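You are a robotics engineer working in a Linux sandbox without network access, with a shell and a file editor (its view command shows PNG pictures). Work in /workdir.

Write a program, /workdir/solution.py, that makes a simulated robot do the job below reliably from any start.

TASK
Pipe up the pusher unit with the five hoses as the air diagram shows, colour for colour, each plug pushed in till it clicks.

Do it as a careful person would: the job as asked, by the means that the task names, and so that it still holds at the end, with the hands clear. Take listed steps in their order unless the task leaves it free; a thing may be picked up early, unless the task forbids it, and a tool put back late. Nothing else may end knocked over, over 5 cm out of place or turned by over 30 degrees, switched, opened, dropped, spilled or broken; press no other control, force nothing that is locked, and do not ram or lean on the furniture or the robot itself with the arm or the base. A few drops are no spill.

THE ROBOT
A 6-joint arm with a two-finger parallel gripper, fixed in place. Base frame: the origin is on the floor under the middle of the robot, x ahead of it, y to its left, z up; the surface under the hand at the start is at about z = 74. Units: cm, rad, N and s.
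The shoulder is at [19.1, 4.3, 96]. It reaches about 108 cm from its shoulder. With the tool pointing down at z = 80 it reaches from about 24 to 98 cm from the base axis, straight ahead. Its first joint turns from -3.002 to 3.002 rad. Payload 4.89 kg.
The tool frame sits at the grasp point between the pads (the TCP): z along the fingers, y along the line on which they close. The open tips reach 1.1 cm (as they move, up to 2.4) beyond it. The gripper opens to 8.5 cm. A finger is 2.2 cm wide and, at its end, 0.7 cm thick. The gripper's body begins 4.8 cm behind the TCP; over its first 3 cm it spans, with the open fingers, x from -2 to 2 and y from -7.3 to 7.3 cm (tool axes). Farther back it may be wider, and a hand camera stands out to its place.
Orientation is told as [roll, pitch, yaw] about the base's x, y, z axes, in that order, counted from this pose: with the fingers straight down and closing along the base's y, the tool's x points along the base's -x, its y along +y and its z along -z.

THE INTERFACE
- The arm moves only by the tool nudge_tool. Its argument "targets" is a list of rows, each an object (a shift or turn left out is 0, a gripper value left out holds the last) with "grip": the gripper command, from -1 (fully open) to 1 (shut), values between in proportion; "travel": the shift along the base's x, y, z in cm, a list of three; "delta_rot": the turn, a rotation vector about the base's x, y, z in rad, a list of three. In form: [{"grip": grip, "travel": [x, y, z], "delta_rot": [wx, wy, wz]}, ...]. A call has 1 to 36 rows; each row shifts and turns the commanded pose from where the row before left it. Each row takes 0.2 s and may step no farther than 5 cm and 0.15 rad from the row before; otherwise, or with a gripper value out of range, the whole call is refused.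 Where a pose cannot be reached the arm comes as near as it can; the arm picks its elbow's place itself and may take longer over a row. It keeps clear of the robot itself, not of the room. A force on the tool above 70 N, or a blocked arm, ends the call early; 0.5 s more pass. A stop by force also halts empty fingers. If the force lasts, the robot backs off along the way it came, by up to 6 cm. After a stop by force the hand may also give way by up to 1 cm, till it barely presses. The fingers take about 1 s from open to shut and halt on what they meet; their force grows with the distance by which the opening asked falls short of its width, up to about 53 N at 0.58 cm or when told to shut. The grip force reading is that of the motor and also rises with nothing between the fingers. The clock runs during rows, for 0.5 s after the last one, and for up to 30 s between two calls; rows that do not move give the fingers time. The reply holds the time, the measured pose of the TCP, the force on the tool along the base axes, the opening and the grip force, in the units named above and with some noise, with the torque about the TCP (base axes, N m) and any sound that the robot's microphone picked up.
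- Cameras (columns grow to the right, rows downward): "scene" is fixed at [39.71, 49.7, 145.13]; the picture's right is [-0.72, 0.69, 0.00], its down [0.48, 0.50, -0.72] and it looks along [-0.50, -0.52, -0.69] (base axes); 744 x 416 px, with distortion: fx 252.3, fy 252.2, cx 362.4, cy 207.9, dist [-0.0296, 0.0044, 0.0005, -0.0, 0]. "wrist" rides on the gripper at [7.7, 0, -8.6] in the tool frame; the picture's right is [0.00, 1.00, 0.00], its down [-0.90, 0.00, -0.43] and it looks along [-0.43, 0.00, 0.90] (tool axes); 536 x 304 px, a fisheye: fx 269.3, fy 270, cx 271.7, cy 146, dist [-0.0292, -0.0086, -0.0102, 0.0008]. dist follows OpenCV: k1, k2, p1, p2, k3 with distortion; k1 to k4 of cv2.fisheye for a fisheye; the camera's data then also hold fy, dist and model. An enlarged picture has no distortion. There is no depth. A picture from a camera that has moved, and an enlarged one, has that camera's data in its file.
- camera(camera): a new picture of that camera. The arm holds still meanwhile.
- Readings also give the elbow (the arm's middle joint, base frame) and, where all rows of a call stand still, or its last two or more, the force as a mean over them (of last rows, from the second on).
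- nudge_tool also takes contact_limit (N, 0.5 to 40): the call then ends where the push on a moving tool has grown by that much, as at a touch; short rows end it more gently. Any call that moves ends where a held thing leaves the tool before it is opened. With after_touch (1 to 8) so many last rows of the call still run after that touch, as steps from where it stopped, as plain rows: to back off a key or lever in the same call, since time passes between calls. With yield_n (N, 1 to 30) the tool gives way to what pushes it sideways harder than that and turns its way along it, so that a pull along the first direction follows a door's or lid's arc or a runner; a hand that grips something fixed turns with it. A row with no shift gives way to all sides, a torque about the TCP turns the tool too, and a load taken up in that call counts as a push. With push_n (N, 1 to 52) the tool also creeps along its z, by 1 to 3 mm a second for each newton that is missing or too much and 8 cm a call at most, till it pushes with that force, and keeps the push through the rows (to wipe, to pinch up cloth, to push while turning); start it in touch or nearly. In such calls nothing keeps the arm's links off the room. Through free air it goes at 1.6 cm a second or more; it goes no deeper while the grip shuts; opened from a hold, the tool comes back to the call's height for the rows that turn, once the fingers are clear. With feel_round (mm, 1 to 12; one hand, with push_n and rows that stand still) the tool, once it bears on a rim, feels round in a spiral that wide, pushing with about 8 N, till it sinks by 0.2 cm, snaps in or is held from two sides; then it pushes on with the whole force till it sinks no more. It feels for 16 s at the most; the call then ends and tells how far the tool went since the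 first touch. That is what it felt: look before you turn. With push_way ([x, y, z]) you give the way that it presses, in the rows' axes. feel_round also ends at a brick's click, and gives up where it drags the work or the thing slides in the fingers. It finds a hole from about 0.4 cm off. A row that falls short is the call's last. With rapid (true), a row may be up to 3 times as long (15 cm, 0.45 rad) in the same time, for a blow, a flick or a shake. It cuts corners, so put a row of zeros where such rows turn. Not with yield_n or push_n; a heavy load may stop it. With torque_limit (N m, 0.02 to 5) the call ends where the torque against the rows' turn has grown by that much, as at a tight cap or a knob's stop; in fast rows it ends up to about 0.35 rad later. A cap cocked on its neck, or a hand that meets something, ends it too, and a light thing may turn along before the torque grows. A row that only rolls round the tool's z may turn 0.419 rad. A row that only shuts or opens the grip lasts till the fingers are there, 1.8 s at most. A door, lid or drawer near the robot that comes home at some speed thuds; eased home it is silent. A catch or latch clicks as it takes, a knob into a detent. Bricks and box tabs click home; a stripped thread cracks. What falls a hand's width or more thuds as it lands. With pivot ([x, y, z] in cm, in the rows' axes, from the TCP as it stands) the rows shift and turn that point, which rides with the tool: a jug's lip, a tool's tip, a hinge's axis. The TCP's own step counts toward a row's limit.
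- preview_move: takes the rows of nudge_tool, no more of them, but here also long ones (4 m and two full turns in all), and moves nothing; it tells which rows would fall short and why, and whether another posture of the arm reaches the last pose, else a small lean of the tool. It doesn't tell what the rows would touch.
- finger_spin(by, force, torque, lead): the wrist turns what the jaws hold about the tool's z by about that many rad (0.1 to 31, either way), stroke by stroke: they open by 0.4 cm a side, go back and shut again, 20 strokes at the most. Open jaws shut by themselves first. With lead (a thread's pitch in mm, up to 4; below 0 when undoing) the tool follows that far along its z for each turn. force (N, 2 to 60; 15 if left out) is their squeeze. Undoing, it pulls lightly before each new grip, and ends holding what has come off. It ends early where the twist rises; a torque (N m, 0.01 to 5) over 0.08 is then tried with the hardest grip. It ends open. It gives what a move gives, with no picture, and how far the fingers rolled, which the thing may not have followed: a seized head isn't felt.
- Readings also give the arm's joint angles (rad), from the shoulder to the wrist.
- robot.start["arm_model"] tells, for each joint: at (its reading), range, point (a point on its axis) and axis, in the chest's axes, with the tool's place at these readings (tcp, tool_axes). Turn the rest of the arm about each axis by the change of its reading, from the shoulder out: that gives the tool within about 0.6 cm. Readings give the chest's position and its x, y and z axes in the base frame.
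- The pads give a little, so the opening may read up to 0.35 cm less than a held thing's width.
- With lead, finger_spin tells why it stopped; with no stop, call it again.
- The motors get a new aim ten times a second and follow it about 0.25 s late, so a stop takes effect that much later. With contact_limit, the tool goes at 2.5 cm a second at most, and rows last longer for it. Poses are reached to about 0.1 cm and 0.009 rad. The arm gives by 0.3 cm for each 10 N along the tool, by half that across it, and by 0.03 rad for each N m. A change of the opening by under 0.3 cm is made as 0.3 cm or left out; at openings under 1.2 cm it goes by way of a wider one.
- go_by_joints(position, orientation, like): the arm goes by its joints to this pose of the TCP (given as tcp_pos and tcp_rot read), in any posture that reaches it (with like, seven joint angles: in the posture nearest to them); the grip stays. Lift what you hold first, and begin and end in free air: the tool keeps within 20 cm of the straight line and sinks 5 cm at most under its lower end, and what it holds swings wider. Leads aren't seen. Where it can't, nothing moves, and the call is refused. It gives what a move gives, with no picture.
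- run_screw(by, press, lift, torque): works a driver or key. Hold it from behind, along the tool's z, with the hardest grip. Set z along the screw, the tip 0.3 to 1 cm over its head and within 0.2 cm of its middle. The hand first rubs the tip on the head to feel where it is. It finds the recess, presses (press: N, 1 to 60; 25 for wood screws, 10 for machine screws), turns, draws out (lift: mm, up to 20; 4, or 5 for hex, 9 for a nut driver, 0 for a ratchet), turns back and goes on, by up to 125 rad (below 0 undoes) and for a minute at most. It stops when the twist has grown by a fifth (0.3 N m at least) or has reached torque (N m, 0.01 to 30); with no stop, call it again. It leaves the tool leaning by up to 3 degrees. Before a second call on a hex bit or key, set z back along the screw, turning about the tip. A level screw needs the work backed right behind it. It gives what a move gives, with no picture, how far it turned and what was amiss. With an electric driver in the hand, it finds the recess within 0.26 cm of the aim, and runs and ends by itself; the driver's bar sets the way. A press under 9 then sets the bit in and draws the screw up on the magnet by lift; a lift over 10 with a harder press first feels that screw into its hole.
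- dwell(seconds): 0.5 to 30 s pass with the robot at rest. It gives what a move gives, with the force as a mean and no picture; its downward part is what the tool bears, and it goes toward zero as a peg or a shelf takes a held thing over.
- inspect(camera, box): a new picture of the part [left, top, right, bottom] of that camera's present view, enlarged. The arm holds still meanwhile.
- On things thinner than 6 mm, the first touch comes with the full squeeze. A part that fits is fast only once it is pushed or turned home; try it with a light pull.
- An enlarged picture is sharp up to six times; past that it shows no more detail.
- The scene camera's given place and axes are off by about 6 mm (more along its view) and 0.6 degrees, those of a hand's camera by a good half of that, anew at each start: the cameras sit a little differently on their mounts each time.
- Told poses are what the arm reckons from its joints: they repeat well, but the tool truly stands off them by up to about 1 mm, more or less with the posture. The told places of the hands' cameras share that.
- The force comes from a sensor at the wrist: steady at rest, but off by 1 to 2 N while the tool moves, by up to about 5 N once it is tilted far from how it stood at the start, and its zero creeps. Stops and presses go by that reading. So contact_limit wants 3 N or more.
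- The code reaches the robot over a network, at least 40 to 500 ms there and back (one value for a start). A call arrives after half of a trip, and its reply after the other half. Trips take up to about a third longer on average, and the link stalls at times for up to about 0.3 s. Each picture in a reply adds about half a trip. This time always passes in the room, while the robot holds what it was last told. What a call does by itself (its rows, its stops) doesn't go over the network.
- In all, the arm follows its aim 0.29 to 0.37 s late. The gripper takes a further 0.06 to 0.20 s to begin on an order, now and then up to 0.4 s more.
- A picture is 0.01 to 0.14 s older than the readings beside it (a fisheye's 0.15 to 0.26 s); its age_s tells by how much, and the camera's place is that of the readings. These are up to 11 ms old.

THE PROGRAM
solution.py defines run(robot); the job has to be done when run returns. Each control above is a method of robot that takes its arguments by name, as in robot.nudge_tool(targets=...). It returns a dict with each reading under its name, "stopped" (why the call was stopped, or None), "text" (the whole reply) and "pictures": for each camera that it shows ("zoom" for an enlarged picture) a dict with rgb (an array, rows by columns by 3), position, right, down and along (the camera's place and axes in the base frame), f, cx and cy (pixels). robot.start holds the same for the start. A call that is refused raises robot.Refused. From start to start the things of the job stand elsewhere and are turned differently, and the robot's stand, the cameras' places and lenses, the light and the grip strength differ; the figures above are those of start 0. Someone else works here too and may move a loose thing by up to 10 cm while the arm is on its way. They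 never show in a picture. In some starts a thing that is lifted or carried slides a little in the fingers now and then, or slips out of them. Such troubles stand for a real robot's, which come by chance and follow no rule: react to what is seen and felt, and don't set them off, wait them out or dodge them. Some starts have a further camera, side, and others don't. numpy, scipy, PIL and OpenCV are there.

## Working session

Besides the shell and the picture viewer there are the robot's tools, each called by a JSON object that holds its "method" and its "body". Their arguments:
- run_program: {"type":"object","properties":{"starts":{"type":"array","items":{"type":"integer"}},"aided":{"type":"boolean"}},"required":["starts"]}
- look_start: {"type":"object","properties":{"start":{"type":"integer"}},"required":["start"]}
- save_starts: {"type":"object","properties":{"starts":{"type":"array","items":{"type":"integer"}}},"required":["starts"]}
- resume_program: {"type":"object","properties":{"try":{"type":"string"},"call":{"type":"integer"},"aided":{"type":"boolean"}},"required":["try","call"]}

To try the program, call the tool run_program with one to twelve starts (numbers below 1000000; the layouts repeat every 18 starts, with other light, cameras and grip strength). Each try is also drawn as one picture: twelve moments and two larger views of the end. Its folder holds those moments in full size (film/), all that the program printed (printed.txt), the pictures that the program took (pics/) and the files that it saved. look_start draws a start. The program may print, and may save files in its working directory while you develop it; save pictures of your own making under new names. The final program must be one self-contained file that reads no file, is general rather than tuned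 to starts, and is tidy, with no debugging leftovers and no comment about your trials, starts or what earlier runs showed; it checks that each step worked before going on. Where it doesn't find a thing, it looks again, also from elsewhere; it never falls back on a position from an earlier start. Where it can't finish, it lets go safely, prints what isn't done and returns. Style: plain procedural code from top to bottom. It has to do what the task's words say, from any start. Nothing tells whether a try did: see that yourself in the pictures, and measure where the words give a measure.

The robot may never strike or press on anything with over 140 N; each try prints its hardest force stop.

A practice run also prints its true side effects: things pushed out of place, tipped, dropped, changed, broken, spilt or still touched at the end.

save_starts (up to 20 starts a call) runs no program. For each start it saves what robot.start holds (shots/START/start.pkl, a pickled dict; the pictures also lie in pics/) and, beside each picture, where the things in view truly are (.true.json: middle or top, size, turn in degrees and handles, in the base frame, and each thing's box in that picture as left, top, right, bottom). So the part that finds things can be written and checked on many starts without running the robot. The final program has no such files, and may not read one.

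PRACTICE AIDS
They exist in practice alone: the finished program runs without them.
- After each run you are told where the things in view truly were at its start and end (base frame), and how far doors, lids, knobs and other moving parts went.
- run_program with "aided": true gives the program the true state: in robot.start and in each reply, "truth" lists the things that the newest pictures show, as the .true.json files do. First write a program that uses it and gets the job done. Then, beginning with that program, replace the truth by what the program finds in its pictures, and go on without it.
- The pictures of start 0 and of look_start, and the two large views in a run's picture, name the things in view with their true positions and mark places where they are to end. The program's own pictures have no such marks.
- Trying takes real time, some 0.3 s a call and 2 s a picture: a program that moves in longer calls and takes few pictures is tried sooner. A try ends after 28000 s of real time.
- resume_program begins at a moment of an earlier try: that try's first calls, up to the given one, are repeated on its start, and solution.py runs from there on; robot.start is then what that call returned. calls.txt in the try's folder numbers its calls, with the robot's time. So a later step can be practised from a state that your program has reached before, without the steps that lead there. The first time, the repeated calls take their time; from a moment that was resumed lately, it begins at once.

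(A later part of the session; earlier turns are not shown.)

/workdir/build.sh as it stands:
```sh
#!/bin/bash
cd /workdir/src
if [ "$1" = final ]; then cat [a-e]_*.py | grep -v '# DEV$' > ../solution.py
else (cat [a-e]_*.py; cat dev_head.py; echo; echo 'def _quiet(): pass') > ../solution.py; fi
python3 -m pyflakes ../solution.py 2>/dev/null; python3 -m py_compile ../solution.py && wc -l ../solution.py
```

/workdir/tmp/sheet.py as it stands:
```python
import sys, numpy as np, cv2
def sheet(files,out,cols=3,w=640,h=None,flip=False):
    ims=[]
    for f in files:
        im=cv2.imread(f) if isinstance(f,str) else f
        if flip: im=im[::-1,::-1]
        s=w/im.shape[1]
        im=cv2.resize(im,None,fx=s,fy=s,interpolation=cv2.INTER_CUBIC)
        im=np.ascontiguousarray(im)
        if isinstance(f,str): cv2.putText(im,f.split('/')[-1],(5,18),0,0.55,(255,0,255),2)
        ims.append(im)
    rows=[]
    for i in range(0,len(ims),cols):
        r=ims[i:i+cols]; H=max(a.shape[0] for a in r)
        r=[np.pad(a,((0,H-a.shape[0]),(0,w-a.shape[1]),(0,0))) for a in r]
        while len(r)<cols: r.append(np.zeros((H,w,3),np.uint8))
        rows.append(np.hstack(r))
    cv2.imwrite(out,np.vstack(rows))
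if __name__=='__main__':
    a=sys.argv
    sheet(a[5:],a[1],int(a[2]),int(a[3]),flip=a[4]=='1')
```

```bash
cd /workdir; cat src/a_base.py src/dev_head.py
```

```text
"""Pipe up the pusher unit: read the air diagram and click each hose's plugs into their ports.

Lengths are in cm, angles in rad. A pose is [x, y, z, roll, pitch, yaw]. Once the unit is found,
poses are in its frame: x into the ports (their faces are at x = 0), y to the left along the unit,
z up from the bench. A plug's x runs toward its stem; the hand's x runs away from its camera.
"""
from collections import Counter

import cv2
import numpy as np
from scipy.optimize import least_squares
from scipy.spatial.transform import Rotation

COLOURS = ("blue", "black", "red", "green", "yellow")
BENCH_Z = 74.0

# The unit: its ports from left to right, as in the diagram.
PORT_NAMES = ("regulator OUT", "muffler IN", "valve P", "valve R", "valve A", "valve B",
              "throttle IN", "throttle OUT", "cylinder 1", "cylinder 2")
PORT_Y = np.array([29.7, 22.2, 15.2, 10.7, 6.2, 1.7, -4.3, -8.8, -14.3, -23.8])
PORT_Z = 4.5
PORTS = np.column_stack([np.zeros(10), PORT_Y, np.full(10, PORT_Z)])
HEX_RADIUS, RING_RADIUS = 0.95, 0.42

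# A plug: (x, radius) outlines of its brass stem, octagonal body and brass ferrule.
STEM = ((1.05, 0.3), (1.6, 0.285), (2.05, 0.22), (2.35, 0.09))
BODY = ((-1.55, 0.7), (-1.43, 0.8), (0.93, 0.8), (1.05, 0.7))
FERRULE = ((-2.35, 0.4), (-1.55, 0.5))
TIP_X, SEATED_X, PLUG_WIDTH = 2.35, -1.08, 1.48

# The hand: where a held plug's middle lies from the TCP, and the camera's place and tilt.
HOLD = np.array([0.45, 0.0, -1.8])
CAMERA = np.array([-7.7, 0.0, 8.6])
FULL_OPENING, GRASP_OPENING, RELEASE_OPENING = 8.5, 2.2, 2.5
CARRY_Z, WAIT_X = 6.6, -4.0  # a carried plug clears those that are home, and waits in front of its port
GIVE = 0.03  # cm for each N across the tool

state = {}


class Setback(Exception):
    """A step did not work out; the hand is to let go and look again."""


# ---------------------------------------------------------------- poses

def rotation(pose):
    return Rotation.from_euler("xyz", pose[3:]).as_matrix()


def place(pose, points):
    """Points given in the frame of pose, in the frame that pose is given in."""
    return np.asarray(points, float) @ rotation(pose).T + pose[:3]


def make_pose(position, matrix):
    return np.r_[position, Rotation.from_matrix(matrix).as_euler("xyz")]


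def compose(outer, inner):
    return make_pose(place(outer, inner[:3]), rotation(outer) @ rotation(inner))


def invert(pose):
    return make_pose(-rotation(pose).T @ pose[:3], rotation(pose).T)


def wrap(angle):
    return (angle + np.pi) % (2 * np.pi) - np.pi


# ---------------------------------------------------------------- moving

def hand_pose():
    """The measured pose of the hand; its yaw counts on past half a turn, as the wrist does."""
    reading = state["reading"]
    pose = compose(invert(state["frame"]), np.r_[reading["tcp_pos"], reading["tcp_rot"]])
    joints = reading["joint angles"]
    wound = joints[0] - joints[-1] - state["frame"][5]
    pose[5] = wound + wrap(pose[5] - wound)
    return pose


def force():
    reading = state["reading"]
    return np.array(reading.get("mean force", reading["contact_force"])) @ rotation(state["frame"])


def send(rows, **options):
    """Run rows of nudge_tool; tells whether they ran to their end."""
    for first in range(0, len(rows), 36):
        state["reading"] = state["robot"].nudge_tool(targets=rows[first:first + 36], **options)
        state["heard"] += str(state["reading"].get("heard", ""))
        if state["reading"]["stopped"]:
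            return False
    return True


def rows_between(start, end, step):
    change = end - start
    count = int(np.ceil(max(np.linalg.norm(change[:3]) / step, np.abs(change[3:]).sum() / 0.13, 1)))
    to_base = rotation(state["frame"])
    rows = []
    for k in range(count):
        turn = rotation(start + change * (k + 1) / count) @ rotation(start + change * k / count).T
        rows.append({"travel": (to_base @ change[:3] / count).tolist(),
                     "delta_rot": (to_base @ Rotation.from_matrix(turn).as_rotvec()).tolist()})
    return rows


def still(count):
    return [{"travel": [0.0, 0.0, 0.0]} for _ in range(count)]


def grip_value(opening):
    return float(np.clip(1 - 2 * opening / FULL_OPENING, -1, 1))


def move(*poses, step=4.0, opening=None, settle=0, **options):
    """Go through the poses in straight lines; tells whether nothing stopped the hand."""
    rows, start = [], hand_pose()
    for pose in poses:
        rows += rows_between(start, np.asarray(pose, float), step)
        start = np.asarray(pose, float)
    if opening is not None:
        rows[0]["grip"] = grip_value(opening)
    return send(rows + still(settle), **options)


def shift(travel, step=4.0, settle=0, **options):
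    return move(hand_pose() + np.r_[travel, 0, 0, 0], step=step, settle=settle, **options)


def move_exactly(pose, point=(0, 0, 0), within=0.06):
    """Repeat a short move till a point of the hand stands where the pose puts it."""
    for _ in range(4):
        if not move(pose, step=1.5, settle=2):
            return False
        if np.linalg.norm(place(hand_pose(), point) - place(pose, point)) < within:
            return True
    return np.linalg.norm(place(hand_pose(), point) - place(pose, point)) < 0.3


def set_opening(opening):
    send([{"grip": grip_value(opening)}])


def travel_to(pose, clear_z, **options):
    """Rise to clear_z, cross over and come down to the pose."""
    here, pose = hand_pose(), np.asarray(pose, float)
    way = [np.r_[end[:2], clear_z, end[3:]] for end in (here, pose) if end[2] < clear_z - 0.2]
    if not move(*way, pose, **options):
        raise Setback("the hand was stopped on its way")


# ---------------------------------------------------------------- pictures

def colour_maps(rgb, plug_px):
    """How much each pixel looks like each hose colour (about 0 to 1); yellow covers brass too."""
    image = cv2.GaussianBlur(rgb.astype(np.float32), (0, 0), 0.8)
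    top, bottom = image.max(2), image.min(2)
    grey = (top - bottom < 0.25 * top) & (top > 60) & (top < 250)
    if grey.sum() > 500:
        cast = np.median(image[grey] / image[grey].mean(1, keepdims=True), axis=0)
        image = image / cast
    r, g, b = cv2.split(image)
    scale = 0.5 * (image.max(2) + 25)
    maps = {"yellow": np.minimum(r - b, 1.6 * (g - b)) / scale,
            "red": (r - g - np.maximum(g - b, 0)) / scale,
            "green": 1.4 * (g - np.maximum(r, b)) / scale,
            "blue": (b - r - 2 * np.maximum(g - b, 0)) / scale}
    maps = {name: np.clip(values, 0, 1.3) for name, values in maps.items()}
    value = image.max(2)
    size = 2 * int(1.3 * plug_px) + 1
    around = cv2.morphologyEx(cv2.blur(value, (3, 3)), cv2.MORPH_CLOSE, np.ones((size, size), np.uint8))
    coloured = np.clip(2 * np.max(list(maps.values()), axis=0) - 0.8, 0, 1)
    maps["black"] = np.clip((0.75 - value / (around + 1)) / 0.4, 0, 1.3) * (1 - coloured)
    return maps


def told_camera(picture):
    u, _, vt = np.linalg.svd(np.column_stack([picture["right"], picture["down"], picture["along"]]))
    return np.asarray(picture["position"], float), u @ vt


def aim_view(view, mount, frame):
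    """Put the view's camera where the mount's correction says, in the given frame."""
    position, axes = view["told"]
    to_frame = rotation(frame).T
    view["position"] = to_frame @ (position + axes @ mount[:3] - frame[:3])
    view["axes"] = to_frame @ axes @ rotation(mount)
    return view


def make_view(picture, distance):
    """A picture with its camera and colour maps, for things about that far away."""
    view = {"told": told_camera(picture), "rgb": picture["rgb"],
            "f": np.array([picture["f"], picture.get("fy", picture["f"])]),
            "centre": np.array([picture["cx"], picture["cy"]]),
            "fisheye": picture["dist"] if picture.get("model") == "fisheye" else None,
            "maps": colour_maps(picture["rgb"], picture["f"] * PLUG_WIDTH / distance)}
    return aim_view(view, state["mount"], state["frame"])


def project(view, points):
    local = (np.asarray(points, float) - view["position"]) @ view["axes"]
    if view["fisheye"] is None:
        flat = local[..., :2] / np.maximum(local[..., 2:], 1e-3)
    else:
        radius = np.linalg.norm(local[..., :2], axis=-1, keepdims=True) + 1e-9
        angle = np.arctan2(radius, local[..., 2:])
        flat = local[..., :2] / radius * angle * np.polyval(np.r_[view["fisheye"][::-1], 1], angle ** 2)
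    return flat * view["f"] + view["centre"]


def sample(image, pixels):
    """The image at an array of pixel positions; 0 outside it."""
    flat = pixels.reshape(-1, 2).astype(np.float32)
    padded = np.pad(flat, ((0, -len(flat) % 1024), (0, 0))).reshape(-1, 1024, 2)
    values = cv2.remap(image, padded, None, cv2.INTER_LINEAR)
    return values.reshape(-1, *image.shape[2:])[:len(flat)].reshape(pixels.shape[:-1] + image.shape[2:])


def level_grid(x_range, y_range, z, cell):
    x, y = np.meshgrid(np.arange(*x_range, cell), np.arange(*y_range, cell), indexing="ij")
    return np.stack([x, y, np.full_like(x, z)], axis=-1)


def wide_view(distance):
    return make_view(state["robot"].camera(camera="wrist")["pictures"]["wrist"], distance)


def zoom_view(target, span):
    """An enlarged wrist picture that spans about so many cm round the target."""
    hand, lens = hand_pose(), dict(state["lens"])
    lens["position"], lens["axes"] = place(hand, lens["position"]), rotation(hand) @ lens["axes"]
    distance = np.linalg.norm(target - lens["position"])
    size = np.array(lens["rgb"].shape[1::-1])
    side = int(np.clip(lens["f"][0] * span / distance, 90, size.min()))
    corner = np.clip(project(lens, target) - side / 2, 0, size - side).astype(int)
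    box = [int(v) for v in np.r_[corner, corner + side]]
    view = make_view(state["robot"].inspect(camera="wrist", box=box)["pictures"]["zoom"], distance)
    view["hand"] = hand
    return view


def pose_to_see(target, distance, slant, angles=(0, 0, 0)):
    """The hand's pose with the target that far from the camera, slant ahead of the fingers' way."""
    ahead = CAMERA + distance * np.array([np.sin(slant), 0, -np.cos(slant)])
    return np.r_[target - rotation(np.r_[0, 0, 0, angles]) @ ahead, angles]


# ---------------------------------------------------------------- fitting outlines to pictures

def find_edges(image, pixels, normals, reach):
    """Along each outward normal: how far off the image falls most steeply, and how clearly."""
    steps = np.arange(-reach - 2, reach + 2.01, 0.5)
    along = np.column_stack([-normals[:, 1], normals[:, 0]])
    line = pixels[:, None] + steps[:, None] * normals[:, None]
    profile = np.mean([sample(image, line + side * along[:, None]) for side in (-1.5, 0, 1.5)], axis=0)
    fall = profile[:, :-6] - profile[:, 6:]
    offsets = steps[3:-3]
    best = np.argmax(fall * (1 - 0.4 * (offsets / reach) ** 2), axis=1)
    near = np.abs(offsets - offsets[best][:, None]) <= 2
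    peak = fall[np.arange(len(best)), best]
    weights = near * np.maximum(fall - 0.5 * peak[:, None], 0) + 1e-9
    inside = np.all((pixels > 3) & (pixels < np.array(image.shape[::-1]) - 4), axis=1)
    return (weights * offsets).sum(1) / weights.sum(1), np.clip((peak - 0.08) / 0.25, 0, 1) * inside


def fit_outline(views, outline, pose, spread, reaches, prior=None):
    """Move the pose till the model's outline lies on the edges in all views.

    spread says how far each part of the pose may stray from the prior; reaches are the search
    widths in cm, pass by pass. Gives the pose and the share of the outline that found its edge.
    """
    prior = np.r_[pose if prior is None else prior, 0]
    spread = np.r_[spread, 1.0]
    fit = np.r_[pose, 0]  # the last value is how many pixels blur adds to every shape
    for reach in reaches:
        found = []
        for view in views:
            px_per_cm = view["f"][0] / np.linalg.norm(fit[:3] - view["position"])
            for colour, points, normals in outline(view, fit[:6]):
                pixels = project(view, place(fit[:6], points))
                offsets, clear = find_edges(view["maps"][colour], pixels, normals, max(reach * px_per_cm, 2.5))
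                found.append((view, points, normals, pixels + offsets[:, None] * normals, clear))
        clear = np.concatenate([item[4] for item in found])

        def misses(values):
            return np.concatenate([((project(v, place(values[:6], p)) - seen) * n).sum(1) + values[6]
                                   for v, p, n, seen, _ in found])

        tolerance = max(0.3 * reach * px_per_cm, 1.0)
        for _ in range(5):
            miss = misses(fit)
            slopes = np.column_stack([(misses(fit + 1e-4 * unit) - miss) / 1e-4 for unit in np.eye(7)])
            weights = 0.2 * clear / (1 + (miss / tolerance) ** 2) ** 2 / tolerance ** 2
            fit = fit - np.linalg.solve(slopes.T @ (weights[:, None] * slopes) + np.diag(spread ** -2),
                                        slopes.T @ (weights * miss) + (fit - prior) / spread ** 2)
    return fit[:6], float(np.mean((np.abs(misses(fit)) < 2) * (clear > 0.3)))


# ---- dev
import pickle, time as _time
LOG=open('log.txt','w')
def log(*a):
    print(f"[{state.get('calls',0)} {state['reading']['time']:.0f}s]",*[np.round(x,3).tolist() if isinstance(x,(np.ndarray,float)) else x for x in a],file=LOG,flush=True)
class Spy:
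    def __init__(s,r): s.r=r; s.start=r.start; s.Refused=r.Refused
    def __getattr__(s,n):
        def f(**k):
            o=getattr(s.r,n)(**k); state['calls']=state.get('calls',0)+1
            if o.get('truth'): state['truth']=o['truth']
            if o.get('pictures'):
                pickle.dump(dict(pic={a:b for a,b in list(o['pictures'].values())[0].items() if a!='rgb'},png=cv2.imencode('.png',list(o['pictures'].values())[0]['rgb'])[1],frame=state['frame'],mount=state['mount'],hand=hand_pose(),truth=o.get('truth'),args=k),open(f"v{state['calls']:04d}.pkl",'wb'))
            if o.get('stopped'): log('   stopped:',o['stopped'][:70])
            if o.get('heard'): log('   heard:',o['heard'])
            return o
        return f
def true_plugs(colour):
    out=[]
    for t in state.get('truth',[]):
        if t['name']==colour+' hose plug':
            out.append(np.r_[place(invert(state['frame']),t['centre']),t['tilt']-90,np.degrees(wrap(2*(np.radians(t['yaw']+90)-state['frame'][5]))/2)].round(2).tolist())
    return out
```

```bash
cd /workdir; cat src/b_unit.py
```

```text
# ---------------------------------------------------------------- the unit and its diagram

def port_outline(view, pose):
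    """The rim of a port's bore, and those edges of its hexagon that no side face adjoins."""
    angles = np.arange(36) * np.pi / 18
    outward = np.column_stack([0 * angles, np.cos(angles), np.sin(angles)])
    points, ways = [RING_RADIUS * outward], [-outward]
    corners = HEX_RADIUS * outward[::6]
    for one, other, way in zip(corners, np.roll(corners, -1, axis=0), outward[3::6]):
        if (view["position"] - pose[:3]) @ way < 0:
            points.append(np.linspace(one, other, 10)[1:-1])
            ways.append(np.tile(way, (8, 1)))
    points, ways = np.concatenate(points), np.concatenate(ways)
    pixels = project(view, place(pose, points))
    along = project(view, place(pose, points + 0.01 * np.cross([1, 0, 0], ways))) - pixels
    normals = np.column_stack([-along[:, 1], along[:, 0]]) / np.linalg.norm(along, axis=1, keepdims=True)
    away = project(view, place(pose, points + 0.01 * ways)) - pixels
    return [("yellow", points, normals * np.sign((normals * away).sum(1, keepdims=True)))]


def measure_port(view, guess, search, depth_spread):
    """The middle of the port's face near the guess, or None."""
    cell = 0.04
    side = np.arange(-1.2 - search, 1.2 + search + cell / 2, cell)
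    y, z = np.meshgrid(side, side)
    grid = guess + np.stack([0 * y, y, z], axis=-1)
    face = sample(view["maps"]["yellow"], project(view, grid))
    rim = int(round(search / cell))
    y, z = np.abs(y[rim:-rim, rim:-rim]), np.abs(z[rim:-rim, rim:-rim])
    shape = (np.maximum(z, 0.866 * y + 0.5 * z) < 0.866 * HEX_RADIUS) & (np.hypot(y, z) > RING_RADIUS)
    _, match, _, (column, row) = cv2.minMaxLoc(cv2.matchTemplate(face, shape.astype(np.float32), cv2.TM_CCOEFF_NORMED))
    if match < 0.45:
        return None
    start = np.r_[guess + cell * np.array([0, column - rim, row - rim]), 0, 0, 0]
    pose, share = fit_outline([view], port_outline, start, [depth_spread, 1, 1, 1e-5, 1e-5, 1e-5], (0.25, 0.12, 0.06, 0.04))
    return pose[:3] if share > 0.55 else None


def spot_unit(view):
    """The unit's frame from the row of brass ports in a wide view from above, or None."""
    cell = 0.2
    x, y = view["position"][:2]
    grid = level_grid((x - 80, x + 80), (y - 80, y + 80), BENCH_Z + PORT_Z, cell)
    brass = sample(view["maps"]["yellow"], project(view, grid))
    blobs = cv2.GaussianBlur(brass, (0, 0), 0.65 / cell) - cv2.GaussianBlur(brass, (0, 0), 1.6 / cell)
    peaks = (blobs == cv2.dilate(blobs, np.ones((11, 11), np.uint8))) & (blobs > 0.06)
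    spots = (grid[peaks] @ [1, 1j, 0])[np.argsort(-blobs[peaks])[:90]]
    ports, camera = 1j * PORT_Y, x + 1j * y
    best = (0, None, None)
    for i, j in ((0, 5), (1, 6), (2, 7), (3, 8), (4, 9), (2, 5), (5, 8)):
        turns = (spots[None] - spots[:, None]) / (ports[j] - ports[i])
        for a, b in np.argwhere(np.abs(np.abs(turns) - 1) < 0.08):
            turn = turns[a, b]
            origin = spots[a] - turn * ports[i]
            gaps = np.abs((origin + turn * ports)[:, None] - spots).min(1)
            score = np.clip(1.5 - gaps / 0.7, 0, 1).sum()
            if score > best[0] and ((camera - origin) / turn).real < 0:
                best = (score, origin, turn)
    score, origin, turn = best
    if score < 6.3:
        return None
    eye = view["position"]
    middle = eye + (np.array([origin.real, origin.imag, BENCH_Z + PORT_Z]) - eye) / abs(turn)
    return np.r_[middle - [0, 0, PORT_Z], 0, 0, np.angle(turn)]


def search_unit():
    """Look round from above, beginning in the direction where the hand starts."""
    start = hand_pose()
    for radius in (52, 64):
        for swing in (0, -0.5, 0.5, -1.0, 1.0, -1.5, 1.5):
            bearing = np.arctan2(start[1], start[0]) + swing
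            while abs(bearing - np.arctan2(*hand_pose()[1::-1])) > 0.7:
                now = np.arctan2(*hand_pose()[1::-1])
                between = now + 0.5 * np.sign(bearing - now)
                move([radius * np.cos(between), radius * np.sin(between), BENCH_Z + 38, 0, 0, between])
            travel_to([radius * np.cos(bearing), radius * np.sin(bearing), BENCH_Z + 38, 0, -0.3, bearing],
                      BENCH_Z + 38, settle=2, opening=FULL_OPENING)
            frame = spot_unit(wide_view(55))
            if frame is not None:
                state["frame"] = frame
                if calibrate():
                    return
                travel_to([-25, 0, 38, 0, 0, 0], 20)
                state["frame"], state["mount"] = np.zeros(6), np.zeros(6)
    raise Setback("the pusher unit was not found")


def adjust(sightings):
    """The frame and the camera mount's correction that best explain all sightings of ports."""
    def misses(values):
        frame = np.r_[values[:3], 0, 0, values[3]]
        off = [(project(aim_view(view, values[4:], frame), PORTS[port]) - pixel) * scale
               for view, port, pixel, scale in sightings]
        return np.r_[np.concatenate(off) / 0.04, values[4:7] / [0.3, 0.3, 0.6], values[7:] / 0.006, (values[3] - rough[3]) / 0.03]

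    rough = np.r_[state["frame"][[0, 1, 2, 5]], state["mount"]]
    result = least_squares(misses, rough, loss="soft_l1", f_scale=2.0, x_scale="jac")
    state["frame"], state["mount"] = np.r_[result.x[:3], 0, 0, result.x[3]], result.x[4:]
    return 0.04 * np.median(np.abs(result.fun[:2 * len(sightings)]))


def calibrate():
    """Measure the ports from several sides: this fixes the unit's frame and the camera's mount."""
    sightings, miss = [], np.inf
    for y, distance, angles in ((2, 30, (0, -0.5, 0)), (-12, 25, (0, -0.4, 0.6)), (-19, 25, (0, -0.6, -0.2)),
                                (-2, 22, (0, -0.2, -0.7)), (9, 22, (0, -0.8, 0.1)), (12, 22, (0, -0.2, 0.7)),
                                (23, 25, (0, -0.4, 0.3)), (19, 25, (0, -0.4, -0.5))):
        target = np.array([0, y, PORT_Z])
        travel_to(pose_to_see(target, distance, 0.45, angles), 0, settle=2)
        view = zoom_view(target, 15)
        for port in np.flatnonzero(np.abs(PORT_Y - y) < 8):
            seen = measure_port(view, PORTS[port], 1.6, 0.5)
            if seen is not None:
                scale = np.linalg.norm(seen - view["position"]) / view["f"][0]
                sightings.append((view, port, project(view, seen), scale))
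        if len(sightings) < 2:
            return False
        miss = adjust(sightings)
    return len(sightings) >= 12 and miss < 0.1


def wiring_in(view):
    """The colour of the line at each port of the diagram, left to right, or None.

    Just under the row of ports, a cut across the sheet meets ten lines, two of each colour.
    """
    rgb = cv2.GaussianBlur(view["rgb"], (0, 0), 0.8)
    paper = cv2.morphologyEx(rgb.max(2), cv2.MORPH_CLOSE, np.ones((25, 25), np.uint8))
    strength = np.stack([view["maps"][colour] for colour in COLOURS])
    labels = np.where(strength.max(0) > 0.55, strength.argmax(0) + 1, 0).astype(np.uint8)
    labels[(labels == 0) & (rgb.min(2) < 0.35 * np.percentile(paper, 75))] = 6
    height, width = labels.shape
    votes = Counter()
    for degrees in range(-24, 25, 3):
        turn = cv2.getRotationMatrix2D((width / 2, height / 2), 180 + degrees, 1)
        for line in cv2.warpAffine(labels, turn, (width, height), flags=cv2.INTER_NEAREST):
            cuts = np.flatnonzero(np.diff(np.r_[0, line > 0, 0].astype(int))).reshape(-1, 2)
            runs = [(np.bincount(line[a:b]).argmax() - 1, b - a) for a, b in cuts if b - a >= 3]
            for first in range(len(runs) - 9):
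                colours, widths = zip(*runs[first:first + 10])
                if sorted(colours) == sorted(2 * list(range(5))) and max(widths) <= 2.2 * min(widths):
                    votes[tuple(COLOURS[k] for k in colours)] += 1
    ranked = votes.most_common(2) + [(None, 0)] * 2
    return ranked[0][0] if ranked[0][1] >= max(15, 3 * ranked[1][1]) else None


def read_diagram():
    """Look at the sheet behind the unit till two pictures agree on the wiring."""
    readings = Counter()
    for y, z, distance in ((0, 12, 50), (0, 14, 44), (10, 12, 50), (-10, 12, 50), (20, 14, 55), (-20, 14, 55), (0, 18, 60)):
        target = np.array([22.0, y, z])
        travel_to(pose_to_see(target, distance, 0.2, (0, -0.95, 0)), 0, settle=2)
        wiring = wiring_in(zoom_view(target, 46))
        readings[wiring] += 1
        if wiring and readings[wiring] == 2:
            return wiring
    raise Setback("the air diagram could not be read")
```

```bash
cd /workdir; cat src/c_plugs.py
```

```text
# ---------------------------------------------------------------- seeing plugs and hoses

def lathe(profile, sides):
    angles = (np.arange(sides) + 0.5) * 2 * np.pi / sides
    return np.array([(x, r * np.cos(a), r * np.sin(a)) for x, r in profile for a in angles])


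def flat_points(xs, ys):
    return np.array([(x, y, 0.0) for x in xs for y in ys])


def plug_outline(colour, held=False):
    """The outline function of a plug of that colour: the visible rims of stem, body and ferrule."""
    parts = ((lathe(STEM, 16), "yellow"), (lathe(BODY, 8), colour), (lathe(FERRULE, 16), "yellow"))

    def outline(view, pose):
        eye = place(invert(pose), view["position"])
        hulls, rims = [], []
        for corners, _ in parts:
            pixels = project(view, place(pose, corners)).astype(np.float32)
            order = cv2.convexHull(pixels, returnPoints=False).ravel()
            ring = np.r_[order, order[0]]
            lengths = np.r_[0, np.cumsum(np.linalg.norm(np.diff(pixels[ring], axis=0), axis=1))]
            stops = (np.arange(48) + 0.5) / 48 * lengths[-1]
            edge = np.searchsorted(lengths, stops) - 1
            share = ((stops - lengths[edge]) / np.diff(lengths)[edge])[:, None]
            along = pixels[ring[edge + 1]] - pixels[ring[edge]]
            normals = np.column_stack([along[:, 1], -along[:, 0]]) / np.linalg.norm(along, axis=1, keepdims=True)
            hulls.append(pixels[order])
            rims.append((corners[ring[edge]] * (1 - share) + corners[ring[edge + 1]] * share, normals))
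        nearness = np.argsort(np.argsort([abs(eye[0] - x) for x in (1.7, -0.25, -1.95)]))
        result = []
        for k, (points, normals) in enumerate(rims):
            keep = np.ones(len(points), bool)
            pixels = project(view, place(pose, points))
            for other, hull in enumerate(hulls):
                if other != k and (nearness[other] < nearness[k] or colour == "yellow"):
                    keep &= [cv2.pointPolygonTest(hull, (float(u), float(v)), True) < -2 for u, v in pixels]
            if k == 2 and (colour == "yellow" or eye[0] < FERRULE[0][0]):
                keep &= (points[:, 0] > FERRULE[0][0] + 0.03)
            if k == 1 and held:
                keep &= np.abs(points @ rotation(np.r_[0, 0, 0, pose[3], 0, 0]).T)[:, 1] < 0.6
            if keep.any():
                result.append((parts[k][1], points[keep], normals[keep]))
        return result

    return outline


def plug_scores(views, colour, poses):
    """How well a plug of that colour at each pose matches the views, from 0 to about 1."""
    turns = Rotation.from_euler("xyz", poses[:, 3:]).as_matrix()

    def mean(name, xs, ys):
        points = np.einsum("nij,pj->npi", turns, flat_points(xs, ys)) + poses[:, None, :3]
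        return np.mean([sample(view["soft"][name], project(view, points)).mean(1) for view in views], axis=0)

    for view in views:
        view.setdefault("soft", {})
        for name in {colour, "yellow"} - set(view["soft"]):
            px_per_cm = view["f"][0] / np.linalg.norm(poses[0, :3] - view["position"])
            view["soft"][name] = cv2.GaussianBlur(np.minimum(view["maps"][name], 1), (0, 0), 0.09 * px_per_cm)
    body = mean(colour, (-1.25, -0.25, 0.75), (-0.55, 0, 0.55)) - mean(colour, (-1.1, -0.25, 0.6), (-1.2, 1.2))
    stem = mean("yellow", (1.5, 1.8, 2.05), (0,)) - mean("yellow", (1.7, 2.1), (-0.65, 0.65))
    ferrule = mean("yellow", (-1.85, -2.1), (-0.15, 0.15)) - mean("yellow", (-2.1,), (-0.85, 0.85))
    tube = mean(colour, (-2.8, -3.3), (0,)) - mean(colour, (2.8, 3.3), (0,))
    brass = np.maximum(stem, 0) + np.maximum(ferrule, 0)
    return np.sqrt(np.maximum(body, 0) * np.maximum(0.35 * brass + 0.3 * tube, 0)) * np.minimum(brass / 0.5, 1)


def polish(views, colour, pose, spread):
    """Climb to the best score near the pose; gives the pose and its score."""
    scatter = np.random.default_rng(0).normal(size=(8, 150, 6))
    for k, offsets in enumerate(scatter):
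        poses = np.vstack([pose, pose + offsets * spread * 0.75 ** k])
        scores = plug_scores(views, colour, poses)
        pose = poses[scores.argmax()]
    return pose, float(scores.max())


def thick_places(view, colour, points):
    """How much of a plug's width round each point has the colour."""
    px_per_cm = view["f"][0] / np.linalg.norm(points.reshape(-1, 3).mean(0) - view["position"])
    thick = cv2.GaussianBlur(np.minimum(view["maps"][colour], 1), (0, 0), 0.4 * px_per_cm)
    return sample(thick, project(view, points))


def turned_copies(points, pitches):
    angles = np.array([(0, pitch, yaw) for pitch in pitches for yaw in np.arange(-12, 12) * np.pi / 12])
    return np.hstack([np.repeat(points, len(angles), axis=0), np.tile(angles, (len(points), 1))])


def plugs_in(view, colour):
    """Loose plugs of that colour in a view from above, as (score, pose, camera's place)."""
    x, y = view["position"][:2]
    grid = level_grid((x - 22, -0.6), (y - 30, y + 30), PLUG_WIDTH / 2, 0.3).reshape(-1, 3)
    thick = thick_places(view, colour, grid)
    best = np.argsort(-thick)[:2500]
    seeds = grid[best[thick[best] > 0.5]]
    if not len(seeds):
        return []
    poses = turned_copies(seeds, (0.0,))
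    scores = plug_scores([view], colour, poses)
    found = []
    while scores.max() > 0.3 and len(found) < 4:
        pose, score = polish([view], colour, poses[scores.argmax()], [0.2, 0.2, 0, 0, 0.15, 0.15])
        scores[np.linalg.norm(poses[:, :2] - poses[scores.argmax(), :2], axis=1) < 2.5] = 0
        found.append((score, pose, view["position"]))
    return found


def survey(spots):
    """Views of the bench from above, centred on the given (x, y) places."""
    views = []
    for x, y in spots:
        target = np.array([x, y, 0.0])
        travel_to(pose_to_see(target, 46, 0.3, (0, 0.1, 0)), 16, settle=2, opening=FULL_OPENING)
        views.append(zoom_view(target, 40))
    return views


def loose_plugs(views, colour):
    """The likeliest loose plugs of that colour in the views, best first."""
    plugs = []
    for score, pose, eye in sorted((plug for view in views for plug in plugs_in(view, colour)), key=lambda p: -p[0]):
        if score > 0.45 and all(np.linalg.norm(pose[:2] - other["pose"][:2]) > 3.5 for other in plugs):
            plugs.append({"colour": colour, "score": score, "pose": pose, "eye": eye})
    return plugs


def hose_cover(view, points):
    """Whether each point looks covered by some hose or plug."""
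    pixels = project(view, points)
    return np.any([sample(view["maps"][colour], pixels) > (0.95 if colour == "black" else 0.6)
                   for colour in COLOURS], axis=0)


def clutter(view, pose):
    """The share of the fingers' room beside a plug that hoses take up, on the worse side."""
    level = np.r_[pose[:3], 0, pose[4:]]
    return max(hose_cover(view, place(level, flat_points(np.arange(-1.6, 0.8, 0.2), side * np.arange(1.15, 1.9, 0.15)))).mean()
               for side in (-1, 1))


def locate_plug(views, plug):
    """A plug's pose from two close views, searched for along the ray on which it was first seen."""
    colour, rough = plug["colour"], plug["pose"][:3]
    ray = (rough - plug["eye"]) / (rough - plug["eye"])[2]
    grid = level_grid((-3, 3.1), (-3, 3.1), 0, 0.3).reshape(-1, 3)
    points = np.concatenate([rough + grid + ray * rise for rise in np.arange(-9, 5.1, 0.5)])
    thick = np.min([thick_places(view, colour, points) for view in views], axis=0)
    poses = turned_copies(points[np.argsort(-thick)[:400]], (-0.3, 0, 0.35, 0.7))
    poses = poses[np.abs(wrap(poses[:, 5] - plug["pose"][5])) < 0.8]
    scores = plug_scores(views, colour, poses)
    pose, score = max((polish(views, colour, poses[k], [0.2, 0.2, 0.5, 0, 0.2, 0.15]) for k in np.argsort(-scores)[:12:4]),
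                      key=lambda result: result[1])
    if score < 0.45:
        return None
    pose, share = fit_plug(views, colour, pose, [0.5, 0.5, 0.8, 0.2, 0.3, 0.2], (0.3, 0.15, 0.08, 0.05))
    return pose if share > 0.35 else None


def fit_plug(views, colour, pose, spread, reaches, held=False):
    """The best outline fit over the rolls that the octagon can have."""
    fits = [fit_outline(views, plug_outline(colour, held), pose + [0, 0, 0, roll, 0, 0], spread, reaches)
            for roll in (0, -0.26, 0.26)]
    return max(fits, key=lambda fit: fit[1])


def look_closely(plug):
    """Measure a plug from two sides; gives its pose and the views."""
    target, views = plug["pose"][:3], []
    for side in (4.5, -4.5):
        travel_to(pose_to_see(target, 25, 0.22) + [0, side, 0, 0, 0, 0], 14, settle=2, opening=FULL_OPENING)
        views.append(zoom_view(target, 12))
    pose = locate_plug(views, plug)
    if pose is None:
        raise Setback(f"the {plug['colour']} plug is not where it was seen")
    return pose, views


def held_plug(colour, expected):
    """Where the plug lies in the hand, from a picture through the fingers."""
    view = zoom_view(place(hand_pose(), expected[:3] + [0.6, 0, 0]), 4.6)
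    to_hand = invert(view["hand"])
    seen = dict(view, position=place(to_hand, view["position"]), axes=rotation(to_hand) @ view["axes"])
    spread = [0.5, 0.1, 0.15, 0.2, 0.1, 0.01]
    pose, share = fit_plug([seen], colour, expected, spread, (0.3, 0.15, 0.08, 0.04), held=True)
    if share < 0.6:
        starts = [expected + [x, 0, z, 0, pitch, 0] for x, z, pitch in
                  ((-0.5, 0, 0), (0.5, 0, 0), (0, 0, 0.3), (0, 0, -0.3), (-1, 0, 0), (1, 0, 0), (0, -0.4, 0))]
        pose, share = max([(pose, share)] + [fit_plug([seen], colour, start, spread, (0.3, 0.15, 0.08, 0.04), held=True)
                                             for start in starts], key=lambda fit: fit[1])
    log("held", pose, share, "expected", expected)  # DEV
    if share < 0.35:
        raise Setback(f"the {colour} plug does not lie properly in the fingers")
    pose[3] = 0
    return pose, view
```

```bash
cd /workdir; cat src/d_act.py src/e_main.py; cat tmp/dv.py
```

```text
# ---------------------------------------------------------------- picking up

def hand_points(opening):
    """Points on the outside of the fingers, their linkage and the camera, in the hand's frame."""
    half = opening / 2
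    corners = np.array([(1.1, half + 0.7, -2.4), (1.1, half + 1.4, 0.0), (1.4, half + 3.1, 2.2),
                        (1.4, half + 3.2, 3.2), (2.0, 6.5, 6.5), (3.8, 6.5, 8.0)])
    side = np.concatenate([np.linspace(a, b, 5) for a, b in zip(corners, corners[1:])])
    camera = [CAMERA + (-2, y, -1.5) for y in (-2, 2)]
    return np.vstack([side * (x, y, 1) for x in (-1, 0, 1) for y in (-1, 1)] + camera)


def room_for_hand(pose, opening):
    """The hand's distance from the unit and from the plugs that are home, on its way down to the pose."""
    boxes = [((-0.1, -35, -1), (8, 35, 5.4)), ((0.3, -35, 0), (8, 35, 7.6)), ((1.5, -35, 0), (8, 35, 9.7))]
    boxes += [((-4.5, PORT_Y[port] - 0.8, 3.7), (0, PORT_Y[port] + 0.8, 5.3)) for port in state["home"]]
    points = np.concatenate([place(pose, hand_points(opening) + [0, 0, rise]) for rise in (0, 1.5, 3, 4.5)])
    return min(np.max(np.maximum(low - points, points - high), axis=1).min() for low, high in np.array(boxes))


def wrist_yaw(yaw, position):
    """Of the yaws a whole turn apart, the nearest to this one that the wrist reaches there."""
    base = place(state["frame"], position)
    middle = np.arctan2(base[1], base[0]) - np.arcsin(10 / max(np.hypot(*base[:2]), 20)) - state["frame"][5]
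    if abs(yaw - middle) > 3.15:
        yaw = middle + wrap(yaw - middle)
    return np.clip(yaw, middle - 2.95, middle + 2.95)


def grasp_for(pose, tips_z=0.2):
    """The hand's pose for a plug, leaning aside no more than the unit demands; None if there is no room.

    Over the bench the fingertips stay tips_z above it.
    """
    pitch = np.clip(pose[4], -0.35, 0.7)
    for lean in (0, 0.1, -0.1, 0.2, -0.2, 0.3, -0.3, 0.4, -0.4):
        angles = np.r_[lean, pitch, wrist_yaw(pose[5], pose[:3])]
        up = rotation(np.r_[0, 0, 0, angles])
        hand = np.r_[pose[:3] - up @ HOLD, angles]
        if pose[2] > 0.4:
            lowest = place(hand, hand_points(GRASP_OPENING))[:, 2].min()
            hand[:3] += up[:, 2] * np.clip(tips_z - lowest, 0, 0.55)
        if room_for_hand(hand, GRASP_OPENING) > 0.25:
            return hand
    return None


def above(pose, height):
    return np.r_[place(pose, [0, 0, height]), pose[3:]]


def come_down(hand):
    """Lower the open fingers to the pose; gives by how much they stayed short of it."""
    move_exactly(above(hand, 1.6), within=0.1)
    if not move(hand, step=0.3, contact_limit=5):
        move(above(hand_pose(), 0.12))
    return place(invert(hand), hand_pose()[:3])[2]


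def pick_up(plug, side):
    """Grip the plug's body and lift it; gives its pose in the hand.

    side is +1 where the hose is to leave the port toward the left and -1 toward the right.
    """
    colour = plug["colour"]
    pose, views = look_closely(plug)
    pose[5] = side * np.pi / 2 + wrap(pose[5] - side * np.pi / 2)
    crowded = min(clutter(view, pose) for view in views) > 0.06
    log("close", colour, pose, "clutter", [round(clutter(view, pose), 2) for view in views], true_plugs(colour))  # DEV
    hand = grasp_for(pose)
    if hand is None:
        raise Setback(f"there is no room for the hand at the {colour} plug")
    travel_to(above(hand, 6), 14, opening=4.0, settle=2)
    view = zoom_view(pose[:3], 8)
    checked, share = fit_outline(views + [view], plug_outline(colour), pose, [0.3, 0.3, 0.3, 0.2, 0.1, 0.1], (0.25, 0.1, 0.05))
    log("third", checked, share, plug_scores([view], colour, pose[None]))  # DEV
    if plug_scores([view], colour, pose[None])[0] < 0.4:
        raise Setback(f"the {colour} plug has been moved")
    hand = grasp_for(checked, 0.65 if crowded else 0.2)
    if hand is None:
        raise Setback(f"there is no room for the hand at the {colour} plug")
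    set_opening(GRASP_OPENING)
    short = come_down(hand)
    expected = compose(invert(hand_pose()), checked)
    log("grasp", hand, "short", short, "expected", expected)  # DEV
    if expected[2] < -2.45 or short > 0.8:
        raise Setback(f"the fingers do not get down beside the {colour} plug")
    set_opening(0)
    log("width", state["reading"]["width"])  # DEV
    check_grip(colour)
    move(above(hand_pose(), 2.5), step=1.5, settle=2)
    check_grip(colour)
    return held_plug(colour, expected * [1, 0, 1, 0, 1, 0])[0]


def check_grip(colour):
    if not PLUG_WIDTH - 0.25 < state["reading"]["width"] < PLUG_WIDTH + 0.25:
        raise Setback(f"the fingers do not hold the {colour} plug")


# ---------------------------------------------------------------- plugging in

def hand_for(plug_pose, hold):
    """The hand's pose that brings the held plug to this pose."""
    hand = compose(np.asarray(plug_pose, float), invert(hold))
    hand[5] = plug_pose[5] + wrap(hand[5] - plug_pose[5])
    return hand


def carry(colour, port, hold, first):
    """Bring the plug to just in front of its port, low, so that the hose trails on the bench."""
    hand = hand_pose()
    x, y, z, _, _, yaw = compose(hand, hold)
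    yaw = hand[5] + wrap(yaw - hand[5])
    height = CARRY_Z if state["home"] else PORT_Z + 0.3
    front = np.array([WAIT_X, PORT_Y[port], height, 0, 0, 0])
    way = [[min(x, WAIT_X - 1), y, height, 0, 0, yaw]]
    if first:
        trailing = np.clip(yaw, -np.pi / 2, np.pi / 2)
        way += [front + [-1, -4 * np.sin(trailing), 0, 0, 0, trailing], front]
    else:
        way += [front + [-3, 0, 0, 0, 0, 0.15 * yaw], front]
    for pose in way + [front * [1, 1, 0, 1, 1, 1] + [0, 0, PORT_Z, 0, 0, 0]]:
        if not move(hand_for(pose, hold), step=2.0):
            raise Setback(f"the {colour} hose was stopped on its way")
        check_grip(colour)


def push_home(face, hold):
    """Push the plug into the port in short steps, giving way sideways; tells whether it clicked."""
    def depth():
        return place(compose(hand_pose(), hold), [TIP_X, 0, 0])[0] - face[0]

    send(still(3))
    rest, state["heard"] = force(), ""
    for _ in range(30):
        load = force() - rest
        log("   push %.2f" % depth(), load.round(1), (place(compose(hand_pose(), hold), [TIP_X, 0, 0]) - face).round(2))  # DEV
        clicked = depth() > 0.8 and any(word in state["heard"] for word in ("snap", "click"))
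        if clicked or -load[0] > (60 if depth() > 0.6 else 25):
            break
        aside = np.clip(load[1:] * (np.abs(load[1:]) > 1.5) * 0.015, -0.12, 0.12)
        if not shift(np.r_[0.2, aside]):
            break
    for _ in range(4):
        load = force() - rest
        if np.linalg.norm(load) < 4:
            break
        shift(load * [0.8 * GIVE, 0.5 * GIVE, 0.5 * GIVE])
    log("   eased %.2f" % depth(), (force() - rest).round(1))  # DEV
    return depth() > 0.8 and any(word in state["heard"] for word in ("snap", "click"))


def plug_in(colour, port, hold):
    """Line the plug up with the port by sight and push it home."""
    for dy, dz in ((0, 0), (0, 0), (0, 0.2), (0, -0.2), (0.2, 0), (-0.2, 0)):
        move(hand_for([WAIT_X, PORT_Y[port], PORT_Z, 0, 0, 0], hold), step=1.0, settle=2)
        check_grip(colour)
        hold, _ = held_plug(colour, hold)
        seen = measure_port(zoom_view(PORTS[port], 5), PORTS[port], 0.6, 0.08)
        log("port", port, None if seen is None else seen - PORTS[port])  # DEV
        face = (PORTS[port] if seen is None else seen) + [0, dy, dz]
        start = hand_for(np.r_[face - [TIP_X + 0.3, 0, 0], 0, 0, 0], hold)
        move_exactly(start, place(hold, [TIP_X, 0, 0]))
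        if push_home(face, hold):
            state["home"][port] = colour
            set_opening(RELEASE_OPENING)
            shift([-0.4, 0, 7], step=2.0)
            return
        shift([-2.0, 0, 0], step=0.5)
    raise Setback(f"the {colour} plug does not go into {PORT_NAMES[port]}")


def let_go():
    """Lay down whatever the hand holds, clear of the unit, and rise."""
    hand = hand_pose()
    if state["reading"]["grasp_force"] > 10 and state["reading"]["width"] > 0.3:
        if hand[2] > 4:
            move(np.r_[np.clip(hand[0], -18, -9), hand[1], max(hand[2], CARRY_Z + 1.8), 0, 0, hand[5]], step=2.0)
        hand = hand_pose()
        move(np.r_[hand[:2], min(hand[2], 2.7), hand[3:]], step=0.5, contact_limit=5)
    if state["reading"]["width"] < RELEASE_OPENING - 0.3:
        set_opening(RELEASE_OPENING)
    hand = hand_pose()
    if hand[2] < 12:
        move(above(hand, 12 - hand[2]), step=2.0)


# ---------------------------------------------------------------- the job

def ports_of(colour):
    """The colour's two ports, the left one first."""
    return [port for port, wired in enumerate(state["wiring"]) if wired == colour]


def free_ports(colour):
    return [port for port in ports_of(colour) if port not in state["home"]]


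def nearest_view(views, point):
    return min(views, key=lambda view: abs(view["position"][1] - point[1]))


def lies_on_top(views, plugs):
    """Whether the tube shows unbroken from one plug to the other."""
    cell, corner = 0.15, np.array([-45, -60])
    grid = level_grid((corner[0], 0), (corner[1], 60), 0.4, cell)
    which = np.argmin([np.abs(grid[..., 1] - view["position"][1]) for view in views], axis=0)
    layers = [sample(view["maps"][plugs[0]["colour"]], project(view, grid)) for view in views]
    labels = cv2.connectedComponents((np.choose(which, layers) > 0.5).astype(np.uint8))[1]
    met = []
    for plug in plugs:
        behind = place(plug["pose"], flat_points((-2.8, -3.2), (-0.2, 0, 0.2)))[:, :2]
        i, j = np.clip(((behind - corner) / cell).round().astype(int), 0, np.array(labels.shape) - 1).T
        met.append(set(labels[i, j]) - {0})
    return len(met) == 2 and bool(met[0] & met[1])


def choose_first_plug(views, colours):
    """Of the loose hoses, the plug that is best to begin with: uncovered, in the clear, near the unit."""
    choices = []
    for colour in colours:
        plugs = loose_plugs(views, colour)[:2]
        covered = bool(plugs) and not lies_on_top(views, plugs)
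        for plug in plugs:
            pose = plug["pose"]
            hand = grasp_for(pose * [1, 1, 1, 1, 0, 1])
            cost = (8 * clutter(nearest_view(views, pose), pose) + 2 * covered + 4 * (0.9 - min(plug["score"], 0.9))
                    + (20 if hand is None else 12 * abs(hand[3]) ** 1.5)
                    - 0.1 * np.mean([other["pose"][0] for other in plugs])
                    + 3 * sum(np.linalg.norm(pose[:2] - spot) < 3 for spot in state["failed"]))
            log("  option", colour, pose.round(2), round(plug["score"], 2), covered, round(cost, 2))  # DEV
            choices.append((cost, plug))
    return min(choices, key=lambda choice: choice[0])[1] if choices else None


def next_plug():
    """The plug to fit next, its port, and the side toward which it points on its way there."""
    begun = [colour for colour in COLOURS if len(free_ports(colour)) == 1]
    if begun:
        left, right = ports_of(begun[0])
        port = free_ports(begun[0])[0]
        side, seated = (1, right) if port == left else (-1, left)
        for x, y in ((-22, 14 * side), (-22, -14 * side), (-36, 0), (-16, 30 * side)):
            plugs = [plug for plug in loose_plugs(survey([(x, PORT_Y[seated] + y)]), begun[0])
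                     if np.linalg.norm(plug["pose"][:2] - PORTS[seated, :2]) < 41]
            log("  free end", [(p["pose"].round(2).tolist(), round(p["score"], 2)) for p in plugs], true_plugs(begun[0]))  # DEV
            if plugs:
                return plugs[0], port, side
        raise Setback(f"the free end of the {begun[0]} hose was not found")
    colours = [colour for colour in COLOURS if free_ports(colour)]
    for spots in (((-19, 33), (-19, 0), (-19, -33)), ((-27, -48), (-30, -16), (-30, 16), (-27, 48))):
        plug = choose_first_plug(survey(spots), colours)
        if plug:
            side = 1 if np.sin(plug["pose"][5]) > 0 else -1
            return plug, ports_of(plug["colour"])[side < 0], side
    raise Setback("no plug was found of: " + ", ".join(colours))


def fit_next_plug():
    plug, port, side = next_plug()
    colour = plug["colour"]
    log("NEXT", colour, "port", port, "side", side)  # DEV
    try:
        hold = pick_up(plug, side)
        carry(colour, port, hold, first=len(free_ports(colour)) == 2)
        plug_in(colour, port, hold)
    except Setback:
        state["failed"].append(plug["pose"][:2])
        raise


def run(robot):
    robot = Spy(robot)  # DEV
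    state.update(robot=robot, reading=robot.start, frame=np.zeros(6), mount=np.zeros(6), heard="", home={}, failed=[])
    lens, to_hand = make_view(robot.start["pictures"]["wrist"], 40), invert(hand_pose())
    state["lens"] = dict(lens, position=place(to_hand, lens["position"]), axes=rotation(to_hand) @ lens["axes"])
    try:
        search_unit()
        state["wiring"] = read_diagram()
    except Setback as setback:
        print("Not done, no hose is fitted:", setback)
        return
    log("frame", state["frame"], state["mount"], state["wiring"])  # DEV
    setbacks = 0
    while len(state["home"]) < 10 and setbacks < 6:
        try:
            fit_next_plug()
        except Setback as setback:
            log("SETBACK", setback)  # DEV
            setbacks += 1
            let_go()
    survey(((-12, 15), (-12, -15)))
    log("END", len(state["home"]), "setbacks", setbacks)  # DEV
import sys,pickle,glob,os,cv2,numpy as np,types
sys.path.insert(0,'/workdir/tmp')
from sheet import sheet
np.set_printoptions(precision=3,suppress=True,linewidth=170)
S=types.ModuleType('S')
exec(compile(''.join(open(f).read() for f in sorted(glob.glob('/workdir/src/[a-e]_*.py'))),'S','exec'),S.__dict__)
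def raw(f):
    d=pickle.load(open(f,'rb')); d['pic']['rgb']=cv2.imdecode(d['png'],1); return d
def view(f,dist=25,frame=None,mount=None):
    d=raw(f); S.state.update(frame=d['frame'] if frame is None else frame,mount=d['mount'] if mount is None else mount)
    v=S.make_view(d['pic'],dist); v['hand']=d['hand']; v['truth']=d['truth']; return v
def files(run): return sorted(glob.glob(f'/workdir/runs/{run}/v*.pkl'))
def show(fs,cols=4,w=380,out='/workdir/tmp/s.png'):
    ims=[]
    for f in fs:
        im=np.ascontiguousarray(raw(f)['pic']['rgb'][::-1,::-1,::-1]); cv2.putText(im,os.path.basename(f)[1:5],(5,25),0,0.9,(255,0,255),2); ims.append(im)
    sheet(ims,out,cols,w)
if __name__=='__main__':
    run=sys.argv[1]; lo,hi=int(sys.argv[2]),int(sys.argv[3])
    show([f for f in files(run) if lo<=int(f[-8:-4])<=hi],int(sys.argv[4]) if len(sys.argv)>4 else 4,int(sys.argv[5]) if len(sys.argv)>5 else 380)
```

View /workdir/start0/pics/000_scene.png

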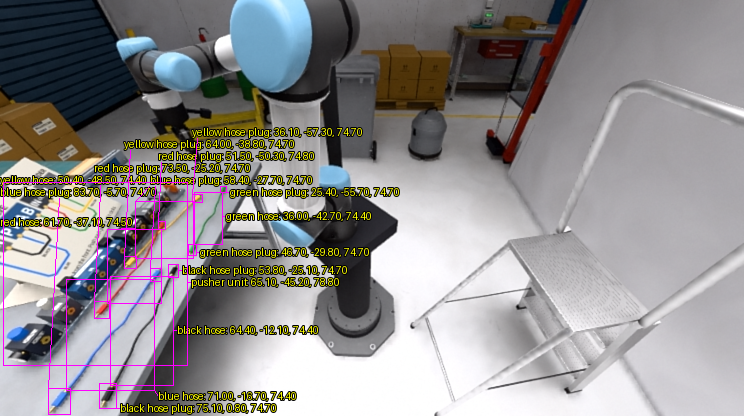

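```bash
cd /workdir; sed -i 's/axis=1) < 2.5\] = 0/axis=1) < 4.2] = 0/; s/> 3.5 for other in plugs/> 4.2 for other in plugs/' src/c_plugs.py; ./build.sh; ls runs
```

```text
983 ../solution.py
002_start1
003_start0
004_start0
005_start0
006_start0
006_start1
006_start2
006_start3
006_start4
006_start5
006_start6
006_start7
006_start8
007_start10
007_start8
```

{"method": "run_program", "body": {"starts": [0], "aided": true}}

```text
start 0: the program ran to its end; ended at 273 s after 153 calls; force stops 0; side effects: none; picture: runs/008_start0/film.png
truly, at the start (base frame, cm): blue hose middle [71.0, -16.7, 74.4]; blue hose plug middle [83.7, -5.7, 74.7], turned -49.0 degrees; blue hose plug middle [58.4, -27.7, 74.7], turned -49.0 degrees; black hose middle [64.4, -12.1, 74.4]; black hose plug middle [75.1, 0.8, 74.7], turned -39.0 degrees; black hose plug middle [53.8, -25.1, 74.7], turned -39.0 degrees; red hose middle [61.7, -37.1, 74.5]; red hose plug middle [73.5, -25.2, 74.7], turned -49.0 degrees; red hose plug middle [51.5, -50.3, 74.8], turned -41.0 degrees; green hose middle [36.0, -42.7, 74.4]; green hose plug middle [46.7, -29.8, 74.7], turned -39.0 degrees; green hose plug middle [25.4, -55.7, 74.7], turned -39.0 degrees; yellow hose middle [50.4, -48.5, 74.4]; yellow hose plug middle [64.0, -38.8, 74.7], turned -52.0 degrees; yellow hose plug middle [36.1, -57.3, 74.7], turned -61.0 degrees; pusher unit middle [65.1, -45.2, 78.8], turned -135.0 degrees
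truly, at the end (base frame, cm): blue hose middle [68.9, -16.7, 76.1]; blue hose plug middle [74.9, -1.8, 74.8], turned -35.0 degrees; blue hose plug middle [72.3, -31.0, 78.5], turned 44.0 degrees; black hose middle [64.4, -12.1, 74.4]; black hose plug middle [75.0, 0.9, 74.7], turned -39.0 degrees; black hose plug middle [53.8, -25.1, 74.7], turned -39.0 degrees; red hose middle [61.7, -37.1, 74.5]; red hose plug middle [73.5, -25.2, 74.7], turned -49.0 degrees; red hose plug middle [51.5, -50.3, 74.8], turned -41.0 degrees; green hose middle [36.0, -42.7, 74.4]; green hose plug middle [46.7, -29.8, 74.7], turned -39.0 degrees; green hose plug middle [25.4, -55.7, 74.7], turned -39.0 degrees; yellow hose middle [50.4, -48.5, 74.4]; yellow hose plug middle [64.0, -38.8, 74.7], turned -52.0 degrees; yellow hose plug middle [36.1, -57.3, 74.7], turned -61.0 degrees; pusher unit middle [65.1, -45.2, 78.8], turned -135.0 degrees
```

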